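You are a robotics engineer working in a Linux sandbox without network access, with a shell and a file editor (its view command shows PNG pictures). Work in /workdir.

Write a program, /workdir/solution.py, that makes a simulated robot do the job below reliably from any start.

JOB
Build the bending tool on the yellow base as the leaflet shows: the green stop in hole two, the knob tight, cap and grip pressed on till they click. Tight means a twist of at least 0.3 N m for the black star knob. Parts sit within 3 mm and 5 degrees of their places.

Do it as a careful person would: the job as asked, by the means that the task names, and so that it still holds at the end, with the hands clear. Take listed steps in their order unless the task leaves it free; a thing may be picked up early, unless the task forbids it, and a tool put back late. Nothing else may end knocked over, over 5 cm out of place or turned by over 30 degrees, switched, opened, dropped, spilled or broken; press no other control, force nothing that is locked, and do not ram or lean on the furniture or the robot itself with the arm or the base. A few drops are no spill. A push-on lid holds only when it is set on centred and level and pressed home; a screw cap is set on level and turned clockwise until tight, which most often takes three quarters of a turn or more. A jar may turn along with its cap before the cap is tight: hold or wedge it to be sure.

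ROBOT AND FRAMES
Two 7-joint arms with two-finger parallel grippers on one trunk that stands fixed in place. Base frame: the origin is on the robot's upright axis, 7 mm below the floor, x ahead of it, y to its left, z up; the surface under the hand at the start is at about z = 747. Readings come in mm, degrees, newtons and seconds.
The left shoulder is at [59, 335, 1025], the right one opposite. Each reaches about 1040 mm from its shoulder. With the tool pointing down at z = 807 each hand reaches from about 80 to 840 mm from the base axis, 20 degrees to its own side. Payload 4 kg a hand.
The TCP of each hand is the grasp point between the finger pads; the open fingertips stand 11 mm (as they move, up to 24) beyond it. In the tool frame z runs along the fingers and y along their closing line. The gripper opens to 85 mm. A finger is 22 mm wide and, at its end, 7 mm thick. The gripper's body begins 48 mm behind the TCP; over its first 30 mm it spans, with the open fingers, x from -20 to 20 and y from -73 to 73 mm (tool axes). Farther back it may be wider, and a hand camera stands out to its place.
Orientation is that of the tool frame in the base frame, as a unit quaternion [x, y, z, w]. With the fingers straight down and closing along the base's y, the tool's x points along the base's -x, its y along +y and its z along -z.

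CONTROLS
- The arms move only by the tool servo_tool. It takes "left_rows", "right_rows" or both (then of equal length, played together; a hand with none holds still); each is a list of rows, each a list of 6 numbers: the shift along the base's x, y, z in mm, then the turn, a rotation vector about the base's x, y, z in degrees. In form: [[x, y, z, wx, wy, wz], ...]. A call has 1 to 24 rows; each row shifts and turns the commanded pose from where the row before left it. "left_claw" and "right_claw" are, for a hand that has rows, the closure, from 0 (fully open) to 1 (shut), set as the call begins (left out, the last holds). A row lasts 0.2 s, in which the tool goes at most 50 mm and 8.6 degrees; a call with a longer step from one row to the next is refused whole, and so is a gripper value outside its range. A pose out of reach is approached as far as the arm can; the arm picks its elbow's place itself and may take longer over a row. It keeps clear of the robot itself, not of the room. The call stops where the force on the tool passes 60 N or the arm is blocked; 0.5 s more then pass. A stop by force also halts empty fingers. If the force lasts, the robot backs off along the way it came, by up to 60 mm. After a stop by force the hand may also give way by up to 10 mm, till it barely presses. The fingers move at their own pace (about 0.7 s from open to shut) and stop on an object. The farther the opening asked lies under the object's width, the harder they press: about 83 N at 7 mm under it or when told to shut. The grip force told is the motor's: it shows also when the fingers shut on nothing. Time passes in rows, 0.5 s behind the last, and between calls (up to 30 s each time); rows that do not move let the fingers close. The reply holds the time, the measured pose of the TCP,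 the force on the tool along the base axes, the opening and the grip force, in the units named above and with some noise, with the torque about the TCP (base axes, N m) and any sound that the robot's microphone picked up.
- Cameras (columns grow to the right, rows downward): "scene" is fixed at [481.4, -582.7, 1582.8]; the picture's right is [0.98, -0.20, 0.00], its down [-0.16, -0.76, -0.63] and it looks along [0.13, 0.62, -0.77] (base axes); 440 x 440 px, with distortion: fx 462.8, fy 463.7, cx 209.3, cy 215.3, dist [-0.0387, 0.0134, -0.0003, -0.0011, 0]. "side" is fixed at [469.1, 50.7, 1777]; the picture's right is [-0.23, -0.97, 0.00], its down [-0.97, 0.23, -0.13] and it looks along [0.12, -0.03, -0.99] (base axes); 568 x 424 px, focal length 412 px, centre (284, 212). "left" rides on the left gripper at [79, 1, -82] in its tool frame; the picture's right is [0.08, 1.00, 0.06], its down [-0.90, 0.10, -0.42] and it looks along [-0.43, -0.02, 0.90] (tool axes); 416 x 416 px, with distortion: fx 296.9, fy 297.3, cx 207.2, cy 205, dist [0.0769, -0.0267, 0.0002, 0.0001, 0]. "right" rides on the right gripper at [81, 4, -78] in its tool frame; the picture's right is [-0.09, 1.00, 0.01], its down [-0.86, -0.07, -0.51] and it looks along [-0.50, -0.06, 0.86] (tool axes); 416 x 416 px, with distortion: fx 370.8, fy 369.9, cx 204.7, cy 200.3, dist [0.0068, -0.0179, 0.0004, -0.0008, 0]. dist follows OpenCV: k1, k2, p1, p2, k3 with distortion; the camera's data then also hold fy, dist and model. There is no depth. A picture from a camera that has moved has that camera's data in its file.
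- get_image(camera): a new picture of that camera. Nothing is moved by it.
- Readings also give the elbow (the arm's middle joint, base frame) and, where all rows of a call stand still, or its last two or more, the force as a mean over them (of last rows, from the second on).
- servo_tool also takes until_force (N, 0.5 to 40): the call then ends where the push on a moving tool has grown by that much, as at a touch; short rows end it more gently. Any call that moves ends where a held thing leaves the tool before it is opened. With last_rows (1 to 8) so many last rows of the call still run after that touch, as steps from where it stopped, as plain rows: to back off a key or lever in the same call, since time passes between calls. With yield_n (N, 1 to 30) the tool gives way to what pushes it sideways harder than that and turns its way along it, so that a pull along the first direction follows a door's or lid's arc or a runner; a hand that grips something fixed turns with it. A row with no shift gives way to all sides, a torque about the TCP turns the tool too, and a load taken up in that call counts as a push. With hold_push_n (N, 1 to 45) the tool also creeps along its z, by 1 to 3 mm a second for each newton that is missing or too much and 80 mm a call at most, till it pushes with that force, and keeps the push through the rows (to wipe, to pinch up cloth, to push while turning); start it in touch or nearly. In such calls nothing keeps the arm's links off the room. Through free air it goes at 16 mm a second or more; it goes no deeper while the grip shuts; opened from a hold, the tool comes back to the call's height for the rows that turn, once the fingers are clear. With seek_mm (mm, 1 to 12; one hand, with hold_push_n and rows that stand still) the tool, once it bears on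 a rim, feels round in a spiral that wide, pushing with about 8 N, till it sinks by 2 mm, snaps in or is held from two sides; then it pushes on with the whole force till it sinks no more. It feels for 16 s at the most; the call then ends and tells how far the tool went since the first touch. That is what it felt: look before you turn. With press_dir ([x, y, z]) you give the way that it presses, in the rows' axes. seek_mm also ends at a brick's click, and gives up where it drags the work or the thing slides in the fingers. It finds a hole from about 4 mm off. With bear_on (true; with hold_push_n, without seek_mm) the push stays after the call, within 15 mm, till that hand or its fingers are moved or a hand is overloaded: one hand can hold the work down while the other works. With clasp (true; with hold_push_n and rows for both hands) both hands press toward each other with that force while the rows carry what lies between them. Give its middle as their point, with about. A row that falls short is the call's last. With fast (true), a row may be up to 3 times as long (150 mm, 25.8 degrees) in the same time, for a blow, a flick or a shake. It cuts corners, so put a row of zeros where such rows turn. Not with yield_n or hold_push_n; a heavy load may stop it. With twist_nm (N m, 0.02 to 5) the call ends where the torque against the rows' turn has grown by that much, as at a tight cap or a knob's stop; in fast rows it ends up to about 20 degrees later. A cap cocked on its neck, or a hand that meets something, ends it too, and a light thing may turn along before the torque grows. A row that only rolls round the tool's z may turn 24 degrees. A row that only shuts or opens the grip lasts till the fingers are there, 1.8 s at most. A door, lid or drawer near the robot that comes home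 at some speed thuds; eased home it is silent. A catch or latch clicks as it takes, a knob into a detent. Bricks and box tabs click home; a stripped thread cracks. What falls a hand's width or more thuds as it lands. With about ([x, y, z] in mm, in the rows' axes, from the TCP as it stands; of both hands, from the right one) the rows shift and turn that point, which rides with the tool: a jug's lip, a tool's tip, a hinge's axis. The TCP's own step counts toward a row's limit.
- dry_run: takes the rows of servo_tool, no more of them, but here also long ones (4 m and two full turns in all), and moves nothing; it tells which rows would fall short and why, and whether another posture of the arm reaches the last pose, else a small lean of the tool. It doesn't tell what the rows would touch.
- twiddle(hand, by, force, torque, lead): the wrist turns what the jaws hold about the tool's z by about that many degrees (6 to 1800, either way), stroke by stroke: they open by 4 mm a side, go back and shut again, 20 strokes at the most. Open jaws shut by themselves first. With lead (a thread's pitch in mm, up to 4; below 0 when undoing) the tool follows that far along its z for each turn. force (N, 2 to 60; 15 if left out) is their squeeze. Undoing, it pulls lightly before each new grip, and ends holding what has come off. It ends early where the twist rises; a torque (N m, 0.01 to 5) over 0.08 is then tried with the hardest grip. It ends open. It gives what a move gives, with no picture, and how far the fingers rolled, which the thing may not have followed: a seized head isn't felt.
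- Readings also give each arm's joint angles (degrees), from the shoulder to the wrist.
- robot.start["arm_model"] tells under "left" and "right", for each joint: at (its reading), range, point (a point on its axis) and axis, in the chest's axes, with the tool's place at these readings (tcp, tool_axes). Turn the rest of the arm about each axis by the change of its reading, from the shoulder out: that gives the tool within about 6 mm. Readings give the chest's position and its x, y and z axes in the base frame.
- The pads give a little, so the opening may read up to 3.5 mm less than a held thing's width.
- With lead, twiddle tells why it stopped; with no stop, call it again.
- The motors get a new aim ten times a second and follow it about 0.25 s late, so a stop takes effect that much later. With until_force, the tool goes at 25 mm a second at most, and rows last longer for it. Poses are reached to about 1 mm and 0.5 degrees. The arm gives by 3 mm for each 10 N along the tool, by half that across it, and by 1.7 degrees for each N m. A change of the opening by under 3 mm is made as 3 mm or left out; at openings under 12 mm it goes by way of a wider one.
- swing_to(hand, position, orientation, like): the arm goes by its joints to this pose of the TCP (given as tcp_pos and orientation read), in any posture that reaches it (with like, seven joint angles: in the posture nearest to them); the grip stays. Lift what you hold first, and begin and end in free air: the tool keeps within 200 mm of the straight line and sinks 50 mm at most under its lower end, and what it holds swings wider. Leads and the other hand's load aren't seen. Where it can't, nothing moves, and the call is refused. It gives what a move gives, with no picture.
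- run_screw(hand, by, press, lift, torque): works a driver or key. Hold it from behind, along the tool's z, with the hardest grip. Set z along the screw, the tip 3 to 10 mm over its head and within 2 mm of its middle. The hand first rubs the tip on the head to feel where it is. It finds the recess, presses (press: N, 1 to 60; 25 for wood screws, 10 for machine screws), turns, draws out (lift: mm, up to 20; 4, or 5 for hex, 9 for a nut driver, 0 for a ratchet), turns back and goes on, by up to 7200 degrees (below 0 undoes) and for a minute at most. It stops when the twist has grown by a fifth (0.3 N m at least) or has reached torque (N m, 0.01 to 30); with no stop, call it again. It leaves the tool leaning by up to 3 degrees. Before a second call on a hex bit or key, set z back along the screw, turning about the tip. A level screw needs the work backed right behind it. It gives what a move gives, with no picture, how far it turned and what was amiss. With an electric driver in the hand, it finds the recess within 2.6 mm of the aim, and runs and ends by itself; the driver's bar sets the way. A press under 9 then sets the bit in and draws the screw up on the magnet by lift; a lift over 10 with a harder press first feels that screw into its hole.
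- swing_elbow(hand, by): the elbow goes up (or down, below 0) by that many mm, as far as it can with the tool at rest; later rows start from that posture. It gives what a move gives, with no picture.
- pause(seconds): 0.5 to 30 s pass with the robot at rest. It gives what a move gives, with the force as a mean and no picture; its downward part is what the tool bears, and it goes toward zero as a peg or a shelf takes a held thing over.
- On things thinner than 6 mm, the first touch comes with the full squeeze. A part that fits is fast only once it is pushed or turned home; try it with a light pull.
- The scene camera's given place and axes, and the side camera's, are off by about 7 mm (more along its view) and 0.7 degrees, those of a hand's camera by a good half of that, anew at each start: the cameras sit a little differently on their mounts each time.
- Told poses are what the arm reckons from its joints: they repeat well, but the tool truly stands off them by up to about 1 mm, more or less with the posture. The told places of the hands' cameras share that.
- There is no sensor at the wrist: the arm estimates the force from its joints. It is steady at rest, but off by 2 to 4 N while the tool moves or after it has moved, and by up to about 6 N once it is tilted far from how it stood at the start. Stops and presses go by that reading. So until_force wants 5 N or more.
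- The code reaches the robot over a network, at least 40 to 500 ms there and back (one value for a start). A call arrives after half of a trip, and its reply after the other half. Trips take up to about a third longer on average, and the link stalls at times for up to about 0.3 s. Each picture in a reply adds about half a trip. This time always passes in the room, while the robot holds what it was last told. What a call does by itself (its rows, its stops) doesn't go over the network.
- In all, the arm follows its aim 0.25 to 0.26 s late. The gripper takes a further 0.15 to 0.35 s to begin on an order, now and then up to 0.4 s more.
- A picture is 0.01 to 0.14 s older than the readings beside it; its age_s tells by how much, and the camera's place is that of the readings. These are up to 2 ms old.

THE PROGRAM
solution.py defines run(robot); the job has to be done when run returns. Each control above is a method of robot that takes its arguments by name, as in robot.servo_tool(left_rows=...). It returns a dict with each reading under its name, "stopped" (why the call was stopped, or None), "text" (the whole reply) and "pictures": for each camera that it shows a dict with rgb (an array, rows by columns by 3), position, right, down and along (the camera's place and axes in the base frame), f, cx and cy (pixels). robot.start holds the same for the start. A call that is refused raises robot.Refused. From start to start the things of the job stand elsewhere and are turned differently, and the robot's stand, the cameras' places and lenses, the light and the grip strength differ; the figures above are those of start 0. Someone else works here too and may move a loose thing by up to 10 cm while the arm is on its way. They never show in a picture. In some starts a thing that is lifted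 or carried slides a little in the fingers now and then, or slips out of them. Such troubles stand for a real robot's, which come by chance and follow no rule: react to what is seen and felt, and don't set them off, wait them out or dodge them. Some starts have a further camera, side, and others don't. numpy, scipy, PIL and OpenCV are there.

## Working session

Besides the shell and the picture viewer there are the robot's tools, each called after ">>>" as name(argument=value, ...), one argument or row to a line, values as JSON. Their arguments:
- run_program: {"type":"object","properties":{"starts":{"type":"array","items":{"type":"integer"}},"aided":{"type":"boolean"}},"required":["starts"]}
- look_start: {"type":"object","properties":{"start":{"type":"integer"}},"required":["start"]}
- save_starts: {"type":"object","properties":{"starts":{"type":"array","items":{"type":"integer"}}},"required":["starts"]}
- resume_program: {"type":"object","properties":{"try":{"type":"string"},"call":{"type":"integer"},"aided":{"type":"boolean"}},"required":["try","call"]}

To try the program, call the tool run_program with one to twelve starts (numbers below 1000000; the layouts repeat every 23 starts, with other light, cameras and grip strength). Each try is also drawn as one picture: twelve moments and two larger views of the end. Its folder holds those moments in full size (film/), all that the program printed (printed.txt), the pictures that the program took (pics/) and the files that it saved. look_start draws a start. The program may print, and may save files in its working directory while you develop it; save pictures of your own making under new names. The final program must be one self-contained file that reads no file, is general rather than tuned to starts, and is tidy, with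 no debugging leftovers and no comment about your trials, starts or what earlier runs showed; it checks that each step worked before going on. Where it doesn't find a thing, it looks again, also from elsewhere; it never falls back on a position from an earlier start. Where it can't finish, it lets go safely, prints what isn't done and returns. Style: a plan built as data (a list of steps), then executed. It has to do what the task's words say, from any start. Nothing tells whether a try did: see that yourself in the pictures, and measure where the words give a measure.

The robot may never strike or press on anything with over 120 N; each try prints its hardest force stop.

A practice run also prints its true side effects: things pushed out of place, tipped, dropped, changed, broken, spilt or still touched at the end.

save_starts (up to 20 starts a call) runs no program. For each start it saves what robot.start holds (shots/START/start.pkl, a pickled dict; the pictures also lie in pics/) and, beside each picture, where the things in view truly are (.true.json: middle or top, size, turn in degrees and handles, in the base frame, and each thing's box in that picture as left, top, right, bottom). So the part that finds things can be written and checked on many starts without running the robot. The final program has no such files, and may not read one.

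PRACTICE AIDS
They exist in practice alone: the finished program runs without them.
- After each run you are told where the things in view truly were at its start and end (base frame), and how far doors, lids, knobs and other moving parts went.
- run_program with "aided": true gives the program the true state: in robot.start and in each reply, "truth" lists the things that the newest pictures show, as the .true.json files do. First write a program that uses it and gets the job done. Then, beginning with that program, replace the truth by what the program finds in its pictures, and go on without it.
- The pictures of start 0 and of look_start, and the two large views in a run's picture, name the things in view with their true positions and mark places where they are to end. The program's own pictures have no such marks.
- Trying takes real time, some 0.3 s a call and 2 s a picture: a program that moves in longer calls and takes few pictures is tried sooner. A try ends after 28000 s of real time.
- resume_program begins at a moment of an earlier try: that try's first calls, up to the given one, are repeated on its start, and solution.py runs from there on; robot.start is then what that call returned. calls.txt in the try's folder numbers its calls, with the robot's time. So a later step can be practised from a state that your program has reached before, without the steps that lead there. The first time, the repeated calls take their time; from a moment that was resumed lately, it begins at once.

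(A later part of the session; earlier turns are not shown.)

View /workdir/runs/023_start2/film.png

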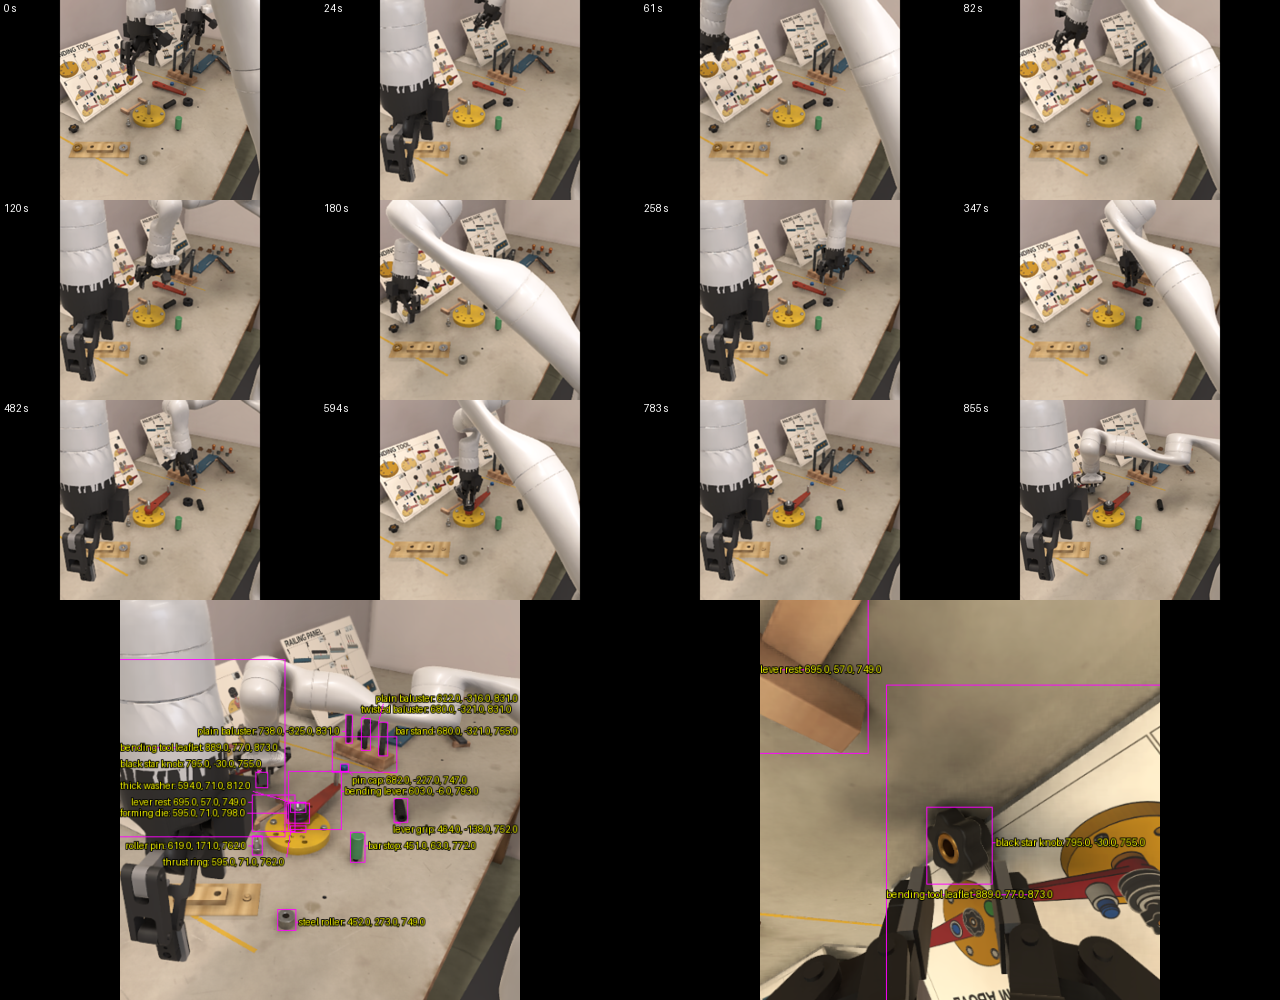

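```bash
cd /workdir && cat build.sh && wc -l src/*.py dev/*.py && cat src/a_geom.py src/b_shape.py
```

```text
#!/bin/sh
# build.sh [extra.py]: concatenates the sources (and an optional development tail) into solution.py
cd /workdir && cat src/*.py $1 > solution.py && python -m py_compile solution.py
   87 src/a_geom.py
  100 src/b_shape.py
   43 src/c_parts.py
  171 src/d_view.py
   85 src/e_fit.py
  168 src/f_arm.py
  184 src/g_find.py
  187 src/h_plan.py
  449 src/i_job.py
   37 dev/collect.py
   21 dev/common.py
   17 dev/exp_lib.py
   73 dev/geo.py
    8 dev/geo1.py
   11 dev/geo2.py
   25 dev/geo3.py
   12 dev/geo4.py
   12 dev/kept.py
   21 dev/load.py
   10 dev/see.py
   11 dev/t1.py
   10 dev/t2.py
    7 dev/t3.py
   21 dev/t4.py
   18 dev/t5.py
   48 dev/tail.py
 1836 total
import itertools
from typing import NamedTuple

import cv2
import numpy as np
from scipy import ndimage
from scipy.spatial import cKDTree
from scipy.spatial.transform import Rotation

# ---------------------------------------------------------------- geometry (mm, degrees)

X, Y, UP = np.eye(3)


def norm(v):
    return np.linalg.norm(v, axis=-1)


def unit(v):
    v = np.asarray(v, float)
    return v / (norm(v)[..., None] + 1e-12)


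def wrap(angle, period=360):
    return (angle + period / 2) % period - period / 2


def ramp(value, zero, one):
    return np.clip((value - zero) / (one - zero), 0, 1)


def heading(angle):
    a = np.radians(angle)
    return np.stack([np.cos(a), np.sin(a), np.zeros_like(a)], -1)


def bearing(v):
    return np.degrees(np.arctan2(v[..., 1], v[..., 0]))


def angle_between(a, b):
    return np.degrees(np.arctan2(norm(np.cross(a, b)), a @ b))


def turn(vector):
    return cv2.Rodrigues(np.radians(np.asarray(vector, float)))[0]


def turn_vector(matrix):
    return Rotation.from_matrix(matrix).as_rotvec(degrees=True)


def swing(a, b):
    """The rotation vector of the least turn that takes direction a to direction b."""
    return unit(np.cross(a, b)) * angle_between(a, b)


class Pose:
    """A place p and a set of axes R."""

    def __init__(self, p=(0, 0, 0), R=None):
        self.p = np.array(p, float)
        self.R = np.eye(3) if R is None else R

    def __call__(self, points):
        return np.asarray(points, float) @ self.R.T + self.p

    def __matmul__(self, other):
        return Pose(self(other.p), self.R @ other.R)

    def inv(self):
        return Pose(-self.p @ self.R, self.R.T)

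    def shifted(self, by):
        return Pose(self.p + by, self.R)

    def turned(self, vector, about):
        R = turn(vector)
        return Pose(about + R @ (self.p - about), R @ self.R)

    @property
    def axis(self):
        return self.R[:, 2]

    @property
    def yaw(self):
        return bearing(self.R[:, 0])


# ---------------------------------------------------------------- shapes

class Prism:
    """An outline (anticlockwise) drawn up from z0 to z1; a bore if hollow."""

    def __init__(self, outline, z0, z1, hollow=False, bevel=0.3):
        closed = np.vstack([outline, outline[:1]])
        run = np.r_[0, np.cumsum(norm(np.diff(closed, axis=0)))]
        at = np.linspace(0, run[-1], int(np.clip(run[-1] / 1.5, 24, 200)), endpoint=False)
        self.ring = np.stack([np.interp(at, run, c) for c in closed.T], 1)
        self.pitch = at[1]
        self.tangent = unit(np.roll(self.ring, -1, 0) - np.roll(self.ring, 1, 0))
        self.normal = self.tangent[:, ::-1] * [1, -1]
        self.z0, self.z1, self.hollow, self.bevel = z0, z1, hollow, bevel
        self.centre = self.ring.mean(0)
        inner = self.ring - self.centre - (bevel + 0.15) * self.normal
        self.radii = np.interp(np.arange(-180, 181), bearing(inner), norm(inner), period=360)

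    def covers(self, xy):
        d = xy - self.centre
        return norm(d) < self.radii[np.rint(bearing(d)).astype(int) + 180]

    def edges(self, eye):
        """Points and directions of the rims and side outlines that face the eye."""
        facing = np.sum((eye[:2] - self.ring) * self.normal, 1) > 0
        rim = self.ring + self.normal * (self.bevel if self.hollow else -self.bevel)
        points, ways = [], []
        for z, open_to_eye in ((self.z1 - self.bevel, eye[2] > self.z1), (self.z0 + self.bevel, eye[2] < self.z0)):
            seen = (facing & (not self.hollow)) | open_to_eye
            points.append(np.c_[rim[seen], np.full(seen.sum(), z)])
            ways.append(np.c_[self.tangent[seen], np.zeros(seen.sum())])
        if not self.hollow:
            heights = np.arange(self.z0 + 1.5, self.z1 - 1, max(self.pitch, 1.5))
            for i in np.flatnonzero(facing != np.roll(facing, 1)):
                points.append(np.c_[np.tile(self.ring[i], (len(heights), 1)), heights])
                ways.append(np.tile(UP, (len(heights), 1)))
        return np.vstack(points), np.vstack(ways)

    def hides(self, points, eye):
        ray = unit(eye - points)
        rise = np.where(np.abs(ray[:, 2]) < 1e-6, 1e-6, ray[:, 2])
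        ends = (np.array([[self.z0 + self.bevel + 0.1], [self.z1 - self.bevel - 0.1]]) - points[:, 2]) / rise
        flat = np.maximum(norm(ray[:, :2]), 1e-6)
        nearest = np.sum((self.centre - points[:, :2]) * ray[:, :2], 1) / flat ** 2
        first = np.maximum(np.maximum(ends.min(0), 0.2), nearest - self.radii.max() / flat)
        last = np.minimum(np.minimum(ends.max(0), norm(eye - points)), nearest + self.radii.max() / flat)
        hidden = last > first
        t = first[hidden, None] + (last - first)[hidden, None] * np.linspace(0, 1, 7)
        hidden[hidden] = self.covers(points[hidden, None, :2] + t[..., None] * ray[hidden, None, :2]).any(1)
        return hidden

    def skin(self, step):
        """Points all over the surface."""
        ring = self.ring[::max(1, int(step / self.pitch))]
        face = grid(self.centre, self.radii.max(), step)
        face = face[self.covers(face)]
        layers = [(ring, z) for z in np.linspace(self.z0, self.z1, int((self.z1 - self.z0) / step) + 2)]
        return np.vstack([np.c_[xy, np.full(len(xy), z)] for xy, z in layers + [(face, self.z0), (face, self.z1)]])


def grid(centre, half, step):
    line = np.arange(-int(half / step), int(half / step) + 1) * step
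    return np.stack(np.meshgrid(line, line, indexing='ij'), -1).reshape(-1, 2) + centre[:2]


def circle(radius, at=(0, 0)):
    return heading(np.arange(0, 360, 3.))[:, :2] * np.reshape(radius, (-1, 1)) + at[:2]


def rod(diameter, z0, z1, at=(0, 0), bevel=0.3):
    return Prism(circle(diameter / 2, at), z0, z1, bevel=bevel)


def bore(diameter, z0, z1, at=(0, 0)):
    return Prism(circle(diameter / 2, at), z0, z1, hollow=True)


def block(length, width, z0, z1, at=(0, 0)):
    return Prism(np.array([[1, 1], [-1, 1], [-1, -1], [1, -1]]) * [length / 2, width / 2] + at[:2], z0, z1)


class Shape:
    """A rigid thing made of prisms."""

    def __init__(self, *prisms):
        self.prisms = prisms
        self.solids = [p for p in prisms if not p.hollow]
        step = max(2, max(p.radii.max() for p in prisms) / 30)
        self.skin = np.vstack([p.skin(step) for p in self.solids])
        self.middle = (self.skin.min(0) + self.skin.max(0)) / 2

    def hides(self, points, eye):
        return np.any([s.hides(points, eye) for s in self.solids], 0)

    def edges(self, eye):
        points, ways = (np.vstack(a) for a in zip(*(p.edges(eye) for p in self.prisms)))
        seen = ~self.hides(points, eye)
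        return points[seen], ways[seen]
```

```bash
cd /workdir && cat src/c_parts.py src/d_view.py src/e_fit.py
```

```text
# ---------------------------------------------------------------- the kit, at its nominal size

PLATE, SHOULDER, POST_TOP = 20, 74, 94.5
HOLES = {number: 55 * heading(angle) for number, angle in ((1, 150), (2, 190), (3, 230))}
BOLTS = [60 * heading(angle) for angle in (105, 45, -60)]
LEVER_TOP, ROLLER_SEAT, SPIGOT, SPIGOT_TOP = 22, 52, 175, 62


def lever_outline():
    ends = np.vstack([circle(22), circle(13, (SPIGOT, 0))]).astype(np.float32)
    return cv2.convexHull(ends)[:, 0].astype(float)


SHAPES = {
    'base': Shape(rod(150, 0, PLATE), rod(16, PLATE, SHOULDER), rod(9, SHOULDER, POST_TOP),
                  *(bore(11.4, 0, PLATE, at) for at in HOLES.values()),
                  *(rod(17.8, PLATE, PLATE + 1.5, at) for at in BOLTS),
                  *(rod(14.4, PLATE + 1.5, PLATE + 6, at) for at in BOLTS)),
    'ring': Shape(rod(36, 0, 8), bore(16.2, 0, 8)),
    'lever': Shape(rod(36, 0, 14), Prism(lever_outline(), 14, LEVER_TOP),
                   rod(12, LEVER_TOP, SPIGOT_TOP, (SPIGOT, 0), bevel=0.6),
                   bore(15.8, 0, LEVER_TOP), bore(11.8, 14, LEVER_TOP, (ROLLER_SEAT, 0))),
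    'die': Shape(rod(50, 0, 6.5), rod(44, 6.5, 17.5), rod(50, 17.5, 24), bore(15.6, 0, 24)),
    'washer': Shape(rod(34, 0, 6), bore(10.4, 0, 6)),
    'knob': Shape(rod(23.5, 0, 12.5), Prism(circle(18.4 + 2.45 * np.cos(np.radians(np.arange(0, 360, 3) * 6))), 12.5, 24),
                  bore(17, 0, 24), bore(10, 0, 24)),
    'pin': Shape(rod(12, 0, 14), rod(22, 14, 17), rod(12, 17, 37.5), rod(7.6, 37.5, 47)),
    'roller': Shape(rod(32, 0, 20), bore(11.8, 0, 20)),
    'cap': Shape(rod(22, 0, 14, bevel=0.6)),
    'grip': Shape(rod(25.8, 0, 68.3), rod(19, 68.3, 72)),
    'stop': Shape(rod(11.6, 0, 14), rod(28, 14, 68, bevel=0.4)),
    'holder': Shape(block(224, 84, 0, 3), block(99, 35, 3, 17), *(bore(13, 3, 17, (x, 0)) for x in (-32, 32)),
                    *(rod(9, 3, 13, (x, 0)) for x in (-88, 88))),
    'rest': Shape(block(106, 16, 0, 6), *(block(14, 52, 0, 18, (x, 0)) for x in (-60, 60))),
    'stand': Shape(block(170, 76, 0, 4), block(170, 50, 4, 30), *(rod(15, 30, 163, (x, 0)) for x in (-58, 0, 58)),
                   *(rod(8, 163, 177, (x, 0)) for x in (-58, 0, 58))),
    'leaflet': Shape(block(420, 306, -1, 0, (0, 153))),
}
COLOURS = {'base': 'yellow', 'ring': 'yellow', 'lever': 'red', 'die': 'black', 'washer': 'steel', 'knob': 'black',
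           'pin': 'steel', 'roller': 'steel', 'cap': 'blue', 'grip': 'black', 'stop': 'green',
           'holder': 'wood', 'rest': 'wood', 'stand': 'wood'}


# ---------------------------------------------------------------- pictures

CELL = 2.5
AREA = np.stack(np.meshgrid(np.arange(240, 1080, CELL), np.arange(-660, 720, CELL), indexing='ij'), -1)


def fingertip(opening):
    """How far the fingertips stand beyond the TCP at this opening."""
    return np.sqrt(57.15 ** 2 - (opening / 2 - 5.5) ** 2) - 33.2


def pads(opening):
    """The finger pads as a body in the tool frame."""
    corners = [(fingertip(opening) - 4, -7, -90), (fingertip(opening) - 4, 7, 0)]
    outline = np.vstack([4 * heading(a + np.arange(0, 91, 15.))[:, :2] + (u, v) for u, v, a in corners]
                        + [[fingertip(opening) - 37.5, v] for v in (11, -11)])
    shape = Shape(Prism(outline, opening / 2, opening / 2 + 6.5, bevel=0),
                  Prism(outline, -opening / 2 - 6.5, -opening / 2, bevel=0))
    return Body('pads', Pose(R=np.c_[UP, X, Y]), 1.0, shape)


class Body:
    """A shape with a pose and a size."""

    def __init__(self, name, pose, scale, shape=None):
        self.name, self.pose, self.scale = name, pose, scale
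        self.shape = shape or SHAPES[name]

    def at(self, pose):
        return Body(self.name, pose, self.scale, self.shape)

    def point(self, local):
        return self.pose(np.asarray(local, float) * self.scale)

    @property
    def middle(self):
        return self.point(self.shape.middle)

    @property
    def skin(self):
        return self.point(self.shape.skin)

    def local(self, points):
        return self.pose.inv()(points) / self.scale

    def edges(self, eye):
        points, ways = self.shape.edges(self.local(eye))
        return self.point(points), ways @ self.pose.R.T

    def hides(self, points, eye):
        return self.shape.hides(self.local(points), self.local(eye))


class Camera:
    """A hand's camera: where it is told to sit on the tool, and where it was found to sit."""

    def __init__(self, picture, tool):
        self.told = self.mount = tool.inv() @ camera_pose(picture)
        self.casts = []


def camera_pose(picture):
    axes = np.c_[picture['right'], picture['down'], picture['along']]
    return Pose(picture['position'], Rotation.from_matrix(axes).as_matrix())


class View:
    """A picture from a hand's camera, freed of its distortion."""

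    def __init__(self, picture, camera, opening):
        self.camera, self.opening = camera, opening
        self.tool = camera_pose(picture) @ camera.told.inv()
        self.focal = np.array([picture['f'], picture.get('fy', picture['f'])])
        self.middle = np.array([picture['cx'], picture['cy']])
        self.size = np.array(picture['rgb'].shape[1::-1])
        self.lens = np.vstack([np.c_[np.diag(self.focal), self.middle], UP])
        distortion = np.array(picture.get('dist', np.zeros(5)), float)
        u, v = cv2.initUndistortRectifyMap(self.lens, distortion, None, self.lens, tuple(self.size), cv2.CV_32FC1)
        straight = cv2.remap(np.float32(picture['rgb']), u, v, cv2.INTER_CUBIC, borderMode=cv2.BORDER_REPLICATE)
        self.rgb = cv2.GaussianBlur(np.clip(straight, 0, 255), (0, 0), 0.8)
        self.framed = (np.minimum(u, v) > 2) & (u < self.size[0] - 3) & (v < self.size[1] - 3)
        self.framed[[0, -1]] = self.framed[:, [0, -1]] = False
        self.mask_fingers()
        self.grain = self.edge_directions()
        self.tint = np.log(self.rgb + 8) @ np.float32([[1 / 3, 1, 0], [1 / 3, -1, 1], [1 / 3, 0, -1]])
        self.usual = np.median(self.tint[self.clear][::7], 0)
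        camera.casts.append(self.usual[1:])

    def colour(self, name):
        """Per pixel, from 0 to 1, how much it looks like this colour, judged against the bench's."""
        light, red, yellow = np.moveaxis(self.tint - np.float32([self.usual[0], *np.median(self.camera.casts, 0)]), 2, 0)
        return self.clear * {
            'black': lambda: ramp(light, -0.2, -0.55) * ramp(np.hypot(red + 0.1, yellow + 0.1), 0.4, 0.25),
            'steel': lambda: ramp(red + yellow, -0.03, -0.13) * ramp(red + yellow, -0.7, -0.5) * ramp(light, -0.8, -0.5),
            'wood': lambda: ramp(red + yellow, 0.05, 0.18) * ramp(red, 0.35, 0.25),
            'yellow': lambda: ramp(yellow, 0.1, 0.4) * ramp(np.abs(red - 0.15), 0.4, 0.25),
            'red': lambda: ramp(red, 0.25, 0.45) * ramp(yellow - red, 0.1, -0.1),
            'green': lambda: ramp(red, -0.15, -0.35) * ramp(yellow, -0.15, 0),
            'blue': lambda: ramp(yellow, -0.25, -0.4) * ramp(red, -0.1, -0.2),
        }[name]()

    def edge_directions(self):
        """Per pixel a complex number: its angle is twice the edge's, its size near 1 on a clear edge."""
        du, dv = (cv2.Sobel(self.rgb, cv2.CV_32F, *order) / 8 for order in ((1, 0), (0, 1)))
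        faint = 0.015 * (norm(self.rgb) + 30)
        grain = np.sum((dv - 1j * du) ** 2, 2) / (np.sum(du ** 2 + dv ** 2, 2) + faint ** 2)
        return grain.astype(np.complex64)

    @property
    def pose(self):
        return self.tool @ self.camera.mount

    def pixels(self, in_camera):
        return in_camera[..., :2] / np.maximum(in_camera[..., 2:], 1) * self.focal + self.middle

    def project(self, points):
        return self.pixels(self.pose.inv()(points))

    def read(self, layer, uv):
        index = np.clip(uv + 0.5, 0, self.size - 1).astype(np.int32)
        return layer[index[..., 1], index[..., 0]]

    def sees(self, body):
        """The share of the body that is in the picture and not behind the fingers."""
        skin = body.shape.skin
        return self.read(self.clear, self.project(body.point(skin[::len(skin) // 60]))).mean()

    def from_above(self, layer, z):
        """The layer as it would look laid over the work area at height z."""
        to_camera = self.pose.inv()
        plane = np.c_[CELL * to_camera.R[:, 1], CELL * to_camera.R[:, 0], to_camera([*AREA[0, 0], z])]
        return cv2.warpPerspective(np.float32(layer), self.lens @ plane, AREA.shape[1::-1],
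                                   flags=cv2.INTER_LINEAR | cv2.WARP_INVERSE_MAP)

    def mask_fingers(self, margin=1.2):
        clear = self.framed.astype(np.uint8)
        half, tip = self.opening / 2, fingertip(self.opening)
        boxes = (((-11, 11), (half, half + 6.5), (tip - 38, tip)),
                 ((-8, 8), (half + 6, half + 14), (tip - 45, tip - 4)),
                 ((-20, 20), (min(half + 4, 20), max(half + 25, 62)), (-70, tip - 40)),
                 ((-36, 36), (0, 45), (-80, -56)))
        for side, box in itertools.product((1, -1), boxes):
            corners = np.array(list(itertools.product(*(np.array(box) + [-margin, margin])))) * [1, side, 1]
            cv2.fillConvexPoly(clear, cv2.convexHull(np.int32(np.rint(self.project(self.tool(corners))))), 0)
        self.clear = clear.astype(bool)

    def find_edges(self, points, ways, reach, mask):
        """For each edge point: how many pixels off the picture's edge lies, how sure that is, and how
        the pixel moves across the edge as the point moves."""
        pose = self.pose
        q = pose.inv()(points)
        uv = self.pixels(q)
        along = unit(self.project(points + 0.1 * ways) - uv)
        across = along[:, ::-1] * [1, -1]
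        steps = np.arange(-reach - 1, reach + 1.01, 0.5)
        profile = 0
        for side in (-1, 0, 1):
            at = np.float32((uv + side * along)[:, None] + across[:, None] * steps[:, None])
            profile += cv2.remap(self.rgb, at[..., 0], at[..., 1], cv2.INTER_LINEAR, borderMode=cv2.BORDER_REPLICATE) / 3
        slope = norm(profile[:, 2:] - profile[:, :-2]) / (norm(profile.mean(1))[:, None] + 30)
        before, peak, after, steps = slope[:, :-2], slope[:, 1:-1], slope[:, 2:], steps[2:-2]
        merit = peak * np.exp(-(steps / reach) ** 2) * (peak >= before) * (peak >= after) * self.read(mask, at[:, 2:-2])
        best = np.arange(len(uv)), merit.argmax(1)
        before, peak, after = before[best], peak[best], after[best]
        offset = steps[best[1]] + np.clip(0.25 * (before - after) / np.minimum(before - 2 * peak + after, -1e-6), -1, 1)
        weight = peak ** 2 / (peak ** 2 + 0.035 ** 2) * (merit[best] > 0) * self.read(mask, uv)
        gain = across * self.focal / np.maximum(q[:, 2:], 1)
        gain = np.c_[gain, -np.sum(gain * q[:, :2], 1) / np.maximum(q[:, 2], 1)]
        return offset, weight, gain @ pose.R.T


# ---------------------------------------------------------------- fitting shapes to pictures

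def visible_edges(body, view, others=()):
    eye = view.pose.p
    points, ways = body.edges(eye)
    seen = view.read(view.framed, view.project(points))
    for other in others:
        seen[seen] = ~other.hides(points[seen], eye)
    return points[seen], ways[seen]


def robust_step(rows, offsets, weights, spread, drift, reach):
    """The step that best explains the offsets; drift is the way already gone, spread its likely size."""
    rows, offsets, weights = np.vstack(rows), np.concatenate(offsets), np.concatenate(weights)
    prior = 1 / np.maximum(spread, 1e-5) ** 2
    step = np.zeros(rows.shape[1])
    for width in np.array([1, 0.5, 0.3, 0.25]) * reach:
        weighted = rows.T * (weights / (1 + ((offsets - rows @ step) / width) ** 2))
        step = np.linalg.solve(weighted @ rows + np.diag(prior), weighted @ offsets - prior * drift)
    return step


def fit(body, views, shift, tilt=(0, 0, 0), others=(), reaches=(5, 4, 3, 2.5), frame=None):
    """Moves the body until its edges lie on those in the views. shift and tilt are how far it is likely
    to be off along and about the axes of the frame. Gives the body and the share of its edges found."""
    frame = frame or body.pose
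    drift, share = np.zeros(6), 0.0
    for reach in reaches:
        rows, offsets, weights, count = [], [], [], 0
        pivot = frame(drift[:3])
        for view in views:
            points, ways = visible_edges(body, view, others)
            if len(points):
                offset, weight, gain = view.find_edges(points, ways, reach, view.clear)
                rows.append(np.c_[gain @ frame.R, np.radians(np.cross(points - pivot, gain)) @ frame.R])
                offsets.append(offset)
                weights.append(weight)
                count += view.read(view.clear, view.project(points)).sum()
        if count < 10:
            return body, 0.0
        step = robust_step(rows, offsets, weights, np.r_[shift, tilt], drift, reach)
        drift += step
        body = body.at(body.pose.turned(frame.R @ step[3:], pivot).shifted(frame.R @ step[:3]))
        left = np.concatenate(offsets) - np.vstack(rows) @ step
        share = np.sum(np.concatenate(weights) * np.exp(-(left / 1.2) ** 2)) / count
    return body, share


def calibrate(base, views, reaches):
    """Fits the base's pose and size, and with them the cameras' mounts, to the base and the fingers."""
    cameras = list(dict.fromkeys(view.camera for view in views))
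    spread = np.r_[50, 50, 50, 30, 0.1, np.tile([5, 5, 5, 0.6, 0.6, 0.6], len(cameras)), np.full(3 * len(views), 0.25)]
    first_view = 5 + 6 * len(cameras)
    drift = np.zeros(len(spread))
    for reach in reaches:
        rows, offsets, weights = [], [], []
        for k, view in enumerate(views):
            fingers = pads(view.opening)
            mount, own = 5 + 6 * cameras.index(view.camera), first_view + 3 * k
            for body, mask in ((base, view.clear), (fingers.at(view.tool @ fingers.pose), view.framed)):
                points, ways = visible_edges(body, view)
                if len(points) < 10:
                    continue
                offset, weight, gain = view.find_edges(points, ways, reach, mask)
                row = np.zeros((len(points), len(spread)))
                row[:, mount:mount + 3] = -gain @ view.tool.R
                row[:, mount + 3:mount + 6] = -np.radians(np.cross(points - view.tool.p, gain)) @ view.tool.R
                if body is base:
                    arm = points - base.pose.p
                    row[:, :3] = row[:, own:own + 3] = gain
                    row[:, 3], row[:, 4] = np.radians(np.cross(arm, gain)[:, 2]), np.sum(arm * gain, 1)
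                rows.append(row)
                offsets.append(offset)
                weights.append(weight if body is base else weight * 0.2)
        step = robust_step(rows, offsets, weights, spread, drift, reach)
        drift[:first_view] += step[:first_view]
        base = base.at(base.pose.turned(step[3] * UP, base.pose.p).shifted(step[:3]))
        base.scale *= 1 + step[4]
        for camera, change in zip(cameras, step[5:first_view].reshape(-1, 6)):
            camera.mount = Pose(change[:3], turn(change[3:])) @ camera.mount
        for view in views:
            view.mask_fingers()
    return base
```

```bash
cd /workdir && cat src/f_arm.py src/g_find.py
```

```text
# ---------------------------------------------------------------- arms

SIDES = {'left': 1, 'right': -1}
UPPER_ARM, FOREARM, WRIST = 421, 314.4, 309.5
FINGER_GAP = 5


class Setback(Exception):
    """A step did not go as planned."""


def tool_axes(facing, lean=0):
    """Fingers down, the camera on the side toward facing, the fingers leaning toward that side."""
    return turn(heading(facing - 90) * lean) @ turn(facing * UP) @ np.diag([1., -1, -1])


def posture(side, tool):
    """Roughly, the arm's stretch and the twist, bend and roll of its wrist at this pose of the tool."""
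    span = tool.p - WRIST * tool.axis - [59, 335 * SIDES[side], 1025]
    stretch, ahead = norm(span), unit(span)
    outward = unit([-span[1], span[0], 0]) * SIDES[side]
    aside = unit(unit(UP - ahead * ahead[2]) + 0.27 * outward)
    along = min((UPPER_ARM ** 2 - FOREARM ** 2 + stretch ** 2) / (2 * stretch), UPPER_ARM - 1)
    elbow = along * ahead + np.sqrt(UPPER_ARM ** 2 - along ** 2) * aside
    forearm = unit(span - elbow)
    fold = unit(forearm * (elbow @ forearm) - elbow) @ unit(tool.axis - forearm * (tool.axis @ forearm))
    twist, bend = np.degrees(np.arccos(np.clip([fold, forearm @ tool.axis], -1, 1)))
    return stretch, twist, bend, bearing(forearm @ tool.R)


def strain(side, tool):
    """0 for a pose that is easy for the arm, 1 at the edge of what it can do, infinite beyond."""
    stretch, twist, bend, roll = posture(side, tool)
    worst = max(0, (stretch - 660) / 68, (360 - stretch) / 70, (twist - 50) / 55,
                (40 - bend) / 22, (bend - 90) / 20, (abs(roll) - 70) / 75)
    return worst ** 2 if worst <= 1 else np.inf


def way(side, start, goal, pace=45, roll=None):
    """Poses along the straight way, a row apart; the wrist rolls the way round that its range allows."""
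    leans = [swing(-UP, pose.axis) for pose in (start, goal)]
    first, last = (bearing(turn(-lean) @ pose.R[:, 0]) for lean, pose in zip(leans, (start, goal)))
    tipping = norm(leans[1] - leans[0])

    def spun(spin):
        count = int(max(norm(goal.p - start.p) / pace, (np.hypot(tipping, spin) + tipping / 2) / 8.4)) + 1
        return [Pose(start.p + t * (goal.p - start.p),
                     turn(leans[0] + t * (leans[1] - leans[0])) @ tool_axes(first + t * spin))
                for t in np.linspace(0, 1, count + 1)]

    poses = spun(wrap(last - first))
    rolls = ([] if roll is None else [roll]) + [posture(side, pose)[3] for pose in poses]
    laps = round((rolls[-1] - rolls[0] - wrap(np.diff(rolls)).sum()) / 360)
    return spun(wrap(last - first) + 360 * laps) if laps else poses


def rows_along(poses):
    return [[*(b.p - a.p), *turn_vector(b.R @ a.R.T)] for a, b in zip(poses, poses[1:])]


class Hand:
    """An arm with its gripper and camera; load is the part that it holds, in the tool frame."""

    def __init__(self, robot, side):
        self.robot, self.side, self.reply = robot, side, robot.start
        self.aim, self.load, self.sounds = self.tool, None, ''
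        self.camera = Camera(robot.start['pictures'].get(side) or self.picture(), self.tool)
        self.parking = Pose([330, 520 * SIDES[side], 1060], tool_axes(30 * SIDES[side]))

    def reading(self, name):
        return np.array(self.reply[f'{self.side}_{name}'], float)

    @property
    def tool(self):
        return Pose(self.reading('tcp_pos'), Rotation.from_quat(self.reading('orientation')).as_matrix())

    @property
    def opening(self):
        return float(self.reading('gripper_width'))

    @property
    def roll(self):
        return -SIDES[self.side] * self.reading('joint angles')[6]

    @property
    def touched(self):
        return 'as much as was asked' in (self.reply['stopped'] or '')

    def carried(self, tool=None):
        return self.load.at((tool or self.tool) @ self.load.pose)

    def note(self, reply):
        self.reply = reply
        self.sounds += f" {reply.get('heard') or ''}"

    def picture(self):
        return self.robot.get_image(camera=self.side)['pictures'][self.side]

    def look(self):
        self.rest()
        return View(self.picture(), self.camera, self.opening)

    def rest(self, seconds=0.5):
        self.note(self.robot.pause(seconds=seconds))

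    def twist(self, samples=6):
        """The mean torque about the upright."""
        total = 0
        for _ in range(samples):
            self.rest()
            total += self.reading('torque')[2]
        return total / samples

    def send(self, rows, **options):
        """Plays the rows; tells whether they ran to their end."""
        for first in range(0, len(rows), 24):
            options[f'{self.side}_rows'] = np.array(rows[first:first + 24], float).tolist()
            self.note(self.robot.servo_tool(**options))
            if self.reply['stopped'] or 'out of reach' in self.reply['text']:
                self.aim = self.tool
                return False
        return True

    def move(self, goal, pace, **options):
        """Goes straight to the goal, more slowly if the arm can't keep up; tells whether it touched nothing."""
        start, line = self.aim, unit(goal.p - self.aim.p)
        ended = self.send(rows_along(way(self.side, start, goal, pace, self.roll)), **options)
        if ended:
            self.aim = goal
        elif self.touched:
            self.aim = Pose(start.p + line * (line @ (self.tool.p - start.p)), self.tool.R)
        elif 'was blocked;' in self.reply['text'] and pace > 4:
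            return self.move(goal, pace / 3, **options)
        else:
            raise Setback(f"the {self.side} hand was stopped ({self.reply['stopped'] or 'out of reach'})")
        return ended

    def go(self, goal, pace=45, **options):
        """Moves through free air, and learns how far the arm sags from its aim."""
        if not self.move(goal, pace, **options):
            raise Setback(f'the {self.side} hand touched something')
        tool = self.tool
        self.aim = Pose((goal.p + tool.p) / 2, turn(turn_vector(tool.R @ goal.R.T) / 2) @ goal.R)

    def lower(self, goal, force=8):
        """Goes down to the goal or until it touches, and eases off; gives how far above the goal it got."""
        self.move(goal, 2, until_force=force)
        reached = self.tool.p[2]
        if reached > self.aim.p[2] + 1:
            self.move(self.aim.shifted((reached - self.aim.p[2]) * UP), 10)
        return reached - goal.p[2]

    def lift(self, height, pace=12):
        self.go(self.aim.shifted(height * UP), pace)

    def push_down(self, force, rows=np.zeros((6, 6)), **options):
        ended = self.send(rows, hold_push_n=force, press_dir=[0, 0, -1], **options)
        self.aim = self.tool
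        return ended

    def open_to(self, opening):
        self.send(np.zeros((1, 6)), **{f'{self.side}_claw': float(np.clip(1 - opening / 85, 0, 1))})

    def let_go(self):
        self.open_to(self.opening + 2 * FINGER_GAP)
        self.aim, self.load = self.tool, None


# ---------------------------------------------------------------- finding things

# How a thing may lie: the tilt of its axis, its height over the bench, and the turns worth trying.
ONCE, ROUND, FINE = (0,), range(0, 360, 12), range(0, 360, 4)
USUAL_WAYS = {
    'holder': [(0, 0, FINE[:45])], 'rest': [(0, 0, FINE[:45])], 'stand': [(0, 0, FINE[:45])],
    'ring': [(0, 8, ONCE), (0, 2, ONCE)], 'washer': [(0, 8, ONCE), (0, 2, ONCE)], 'lever': [(3, 2, FINE)],
    'die': [(0, 0, ONCE)], 'knob': [(0, 0, ROUND[:5])], 'pin': [(0, 1, ONCE)], 'roller': [(0, 0, ONCE)],
    'cap': [(0, 0, ONCE)], 'grip': [(90, 0, ROUND[:15])], 'stop': [(0, 0, ONCE)],
}
TUMBLED_WAYS = {
    'die': [(90, 0, ROUND[:15])], 'knob': [(180, 0, ROUND[:5]), (56, 0, ROUND), (90, 0, ROUND)],
    'pin': [(103.5, 0, ROUND)], 'roller': [(90, 0, ROUND[:15])], 'cap': [(90, 0, ROUND[:15])],
    'grip': [(0, 0, ONCE)], 'stop': [(90, 0, ROUND), (180, 0, ONCE)],
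}


def least_score(name):
    return 0.17 if name == 'pin' else 0.33


def laid(name, scale, tilt, yaw, spot):
    """The thing with its middle over the spot and its lowest point at the spot's height."""
    body = Body(name, Pose(R=turn(yaw * UP) @ turn(tilt * Y)), 1.0 if name == 'stand' else scale)
    return body.at(body.pose.shifted(spot - np.r_[body.middle[:2], body.skin[:, 2].min()]))


def overlay(views, layers, z):
    """The mean of the views' layers over the work area at height z."""
    total = sum(view.from_above(layer, z) for view, layer in zip(views, layers))
    return total / (sum(view.from_above(view.clear, z) for view in views) + 0.2)


def edginess(views, z):
    return overlay(views, [cv2.blur(np.abs(view.grain) * view.clear, (21, 21)) * view.clear for view in views], z)


def footprint(body):
    cells = np.rint((body.skin - body.middle)[:, :2] / CELL).astype(int)
    half = np.abs(cells).max(0) + 2
    mask = np.zeros(2 * half + 1, np.float32)
    mask[tuple((cells + half).T)] = 1
    mask = cv2.morphologyEx(mask, cv2.MORPH_CLOSE, np.ones((3, 3)))
    return mask / mask.sum()


def cells_under(bodies):
    mask = np.zeros(AREA.shape[:2], np.uint8)
    for body in bodies:
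        cells = np.rint((body.skin[:, :2] - AREA[0, 0]) / CELL)[:, ::-1]
        cv2.fillConvexPoly(mask, cv2.convexHull(cells.astype(np.int32)), 1)
    return mask > 0


def edge_scores(body, views, shifts=np.zeros((1, 3))):
    """How well the body's edges show in the views, for each of these small shifts of it."""
    total, weight = np.zeros(len(shifts)), 0.3
    for view in views:
        if view.sees(body):
            points, ways = body.edges(view.pose.p)
            points, ways = (a[::len(a) // 70 + 1] for a in (points, ways))
            along = unit(view.project(points + 0.1 * ways) - view.project(points)) @ [1, -1j]
            uv = view.project(points + shifts[:, None])
            clear = view.read(view.clear, uv)
            total += np.mean((view.read(view.grain, uv) * along ** 2).real * clear, 1)
            weight += clear.mean(1)
    return total / weight


def scan(body, views, merit):
    """Tries the body on all cells of some merit; gives (score, merit, body) for the best of each patch."""
    cells = np.argwhere(merit > 0)
    patches = (cells // 20) @ [1000, 1]
    for patch in np.unique(patches):
        index = tuple(cells[patches == patch].T)
        shifts = np.c_[AREA[index] - body.middle[:2], np.zeros(len(index[0]))]
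        centre = shifts.mean(0)
        scores = edge_scores(body.at(body.pose.shifted(centre)), views, shifts - centre) * merit[index]
        yield scores.max(), merit[index][scores.argmax()], body.at(body.pose.shifted(shifts[scores.argmax()]))


def grooves(grip, views):
    """How plainly the grooves, 7 mm apart, show on the half taken for the grip's open end."""
    heights, total = np.arange(9.5, 30.5, 0.5), 0
    for view in views:
        facing = bearing(grip.local(view.pose.p)) + np.arange(-45, 46, 5)
        uv = view.project(grip.point(13 * heading(facing) + heights[:, None, None] * UP))
        if view.read(view.clear, uv).all():
            light = view.read(view.tint, uv)[..., 0].mean(1)
            light -= np.polyval(np.polyfit(heights, light, 2), heights)
            total += abs(light @ np.exp(2j * np.pi * heights / 7))
    return total


def fit_loose(body, views):
    """Fits a thing that lies loose, seen from several sides."""
    views = [view for view in views if view.sees(body)]
    tilt = 6 if body.name == 'lever' else 0

    def refit(guess):
        return fit(guess, views, (5, 5, 3), (tilt, tilt, 8), reaches=(7, 5, 3, 2.5), frame=Pose(guess.middle))

    body, share = refit(body)
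    if body.name == 'grip' and body.pose.axis[2] < 0.5:
        reverse = body.at(body.pose.turned(180 * UP, body.middle))
        return refit(max(body, reverse, key=lambda grip: grooves(grip, views)))
    return refit(body) if body.name == 'lever' else (body, share)


def candidates(name, ways, views, base, free, count=6):
    """The likeliest poses of the thing, each as (score, body)."""
    layers = [view.colour(COLOURS[name]) for view in views]
    bench, found, best = base.pose.p[2], [], []
    for tilt, height, yaws in ways:
        bodies = [laid(name, base.scale, tilt, yaw, (bench + height) * UP) for yaw in yaws]
        z = np.median(bodies[0].skin[:, 2])
        colour, edgy = overlay(views, layers, z) * free, edginess(views, z)
        masks = [footprint(body) for body in bodies]
        covers = [cv2.filter2D(np.float32(colour), -1, mask) for mask in masks]
        least = 0.2
        if len(yaws) > 5 and COLOURS[name] != 'steel':
            least = np.maximum(0.4, 0.9 * ndimage.maximum_filter(np.max(covers, 0), max(masks[0].shape) // 2))
        for body, mask, cover in zip(bodies, masks, covers):
            if (cover > least).any():
                likely = (cover > least) & (cv2.filter2D(edgy, -1, mask) > 0.08)
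                found += scan(body, views, np.sqrt(cover * likely))
    for _, merit, body in sorted(found, key=lambda item: -item[0]):
        if len(best) < count and all(norm(body.pose.p - other.pose.p) > 15 for _, other in best):
            best.append((merit, body))
    fitted = [(merit, *fit_loose(body, views)) for merit, body in best]
    return [(merit * np.sqrt(share * max(0, edge_scores(body, views)[0])), body) for merit, body, share in fitted]


def overlap(a, b):
    """Whether two bodies take up much of the same room."""
    def inside(body, other):
        points = other.local(body.skin[::5])
        return np.any([s.covers(points[:, :2]) & (points[:, 2] > s.z0 + 1) & (points[:, 2] < s.z1 - 1)
                       for s in other.shape.solids], 0).mean()
    return max(inside(a, b), inside(b, a)) > 0.15 or \
        ('wood' not in (COLOURS.get(a.name), COLOURS.get(b.name)) and norm((a.middle - b.middle)[:2]) < 14)


def find_things(ways, views, base, known):
    """Finds the things named in ways beside the known bodies; where two claim a place, the likelier gets it."""
    free = ~cells_under([body for body in known if COLOURS.get(body.name) != 'wood'])
    free &= (norm(AREA - base.pose.p[:2]) < 560) & (sum(view.from_above(view.clear, base.pose.p[2]) for view in views) > 1.5)
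    claims = [claim for name in ways for claim in candidates(name, ways[name], views, base, free)]
    found = {}
    for score, body in sorted(claims, key=lambda claim: -claim[0]):
        if body.name not in found and score > least_score(body.name) \
                and not any(overlap(body, other) for other in [*known, *found.values()]):
            found[body.name] = body
            body.score = score  # DEV
    return found


def spot_base(views, z):
    """Roughly where the yellow base is."""
    yellow = ndimage.gaussian_filter(overlay(views, [view.colour('yellow') ** 2 for view in views], z), 45 / CELL)
    return np.r_[AREA.reshape(-1, 2)[yellow.argmax()], z]


def measure_base(spot, views):
    """The base as seen from near by; None if that isn't the base."""
    prisms = SHAPES['base'].prisms
    views = [view for view in views if view.read(view.clear, view.project(spot))]
    disc = calibrate(Body('base', Pose(spot - PLATE * UP), 1.0, Shape(*prisms[:3])), views, (24, 24, 16, 12, 8, 6))
    marks = Body('base', disc.pose, disc.scale, Shape(*prisms[3:9]))
    pose = max((Pose(disc.pose.p, turn(yaw * UP)) for yaw in FINE), key=lambda p: edge_scores(marks.at(p), views[-8:])[0])
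    base = calibrate(Body('base', pose, disc.scale), views, (8, 6, 4, 3, 2.5, 2.5))
    return base if edge_scores(marks.at(base.pose), views)[0] > 0.5 else None


def find_leaflet(views, base):
    """The leaflet, which leans back behind the base and about square to it."""
    offset = (AREA - base.pose.p[:2]) @ base.pose.R[:2, :2]
    behind = 1.0 * (np.abs(offset - [30, 280]) < [130, 70]).all(2)
    guesses = [Body('leaflet', Pose(base.pose.p, turn(yaw * UP) @ base.pose.R @ turn(60 * X)), 1.0)
               for yaw in np.arange(-6, 6.1, 1.5)]
    _, _, leaflet = max((hit for guess in guesses for hit in scan(guess, views, behind)), key=lambda hit: hit[0])
    return fit(leaflet, views, (5, 5, 0), (0, 0, 2), reaches=(8, 6, 4, 3), frame=Pose(leaflet.pose.p))[0]
```

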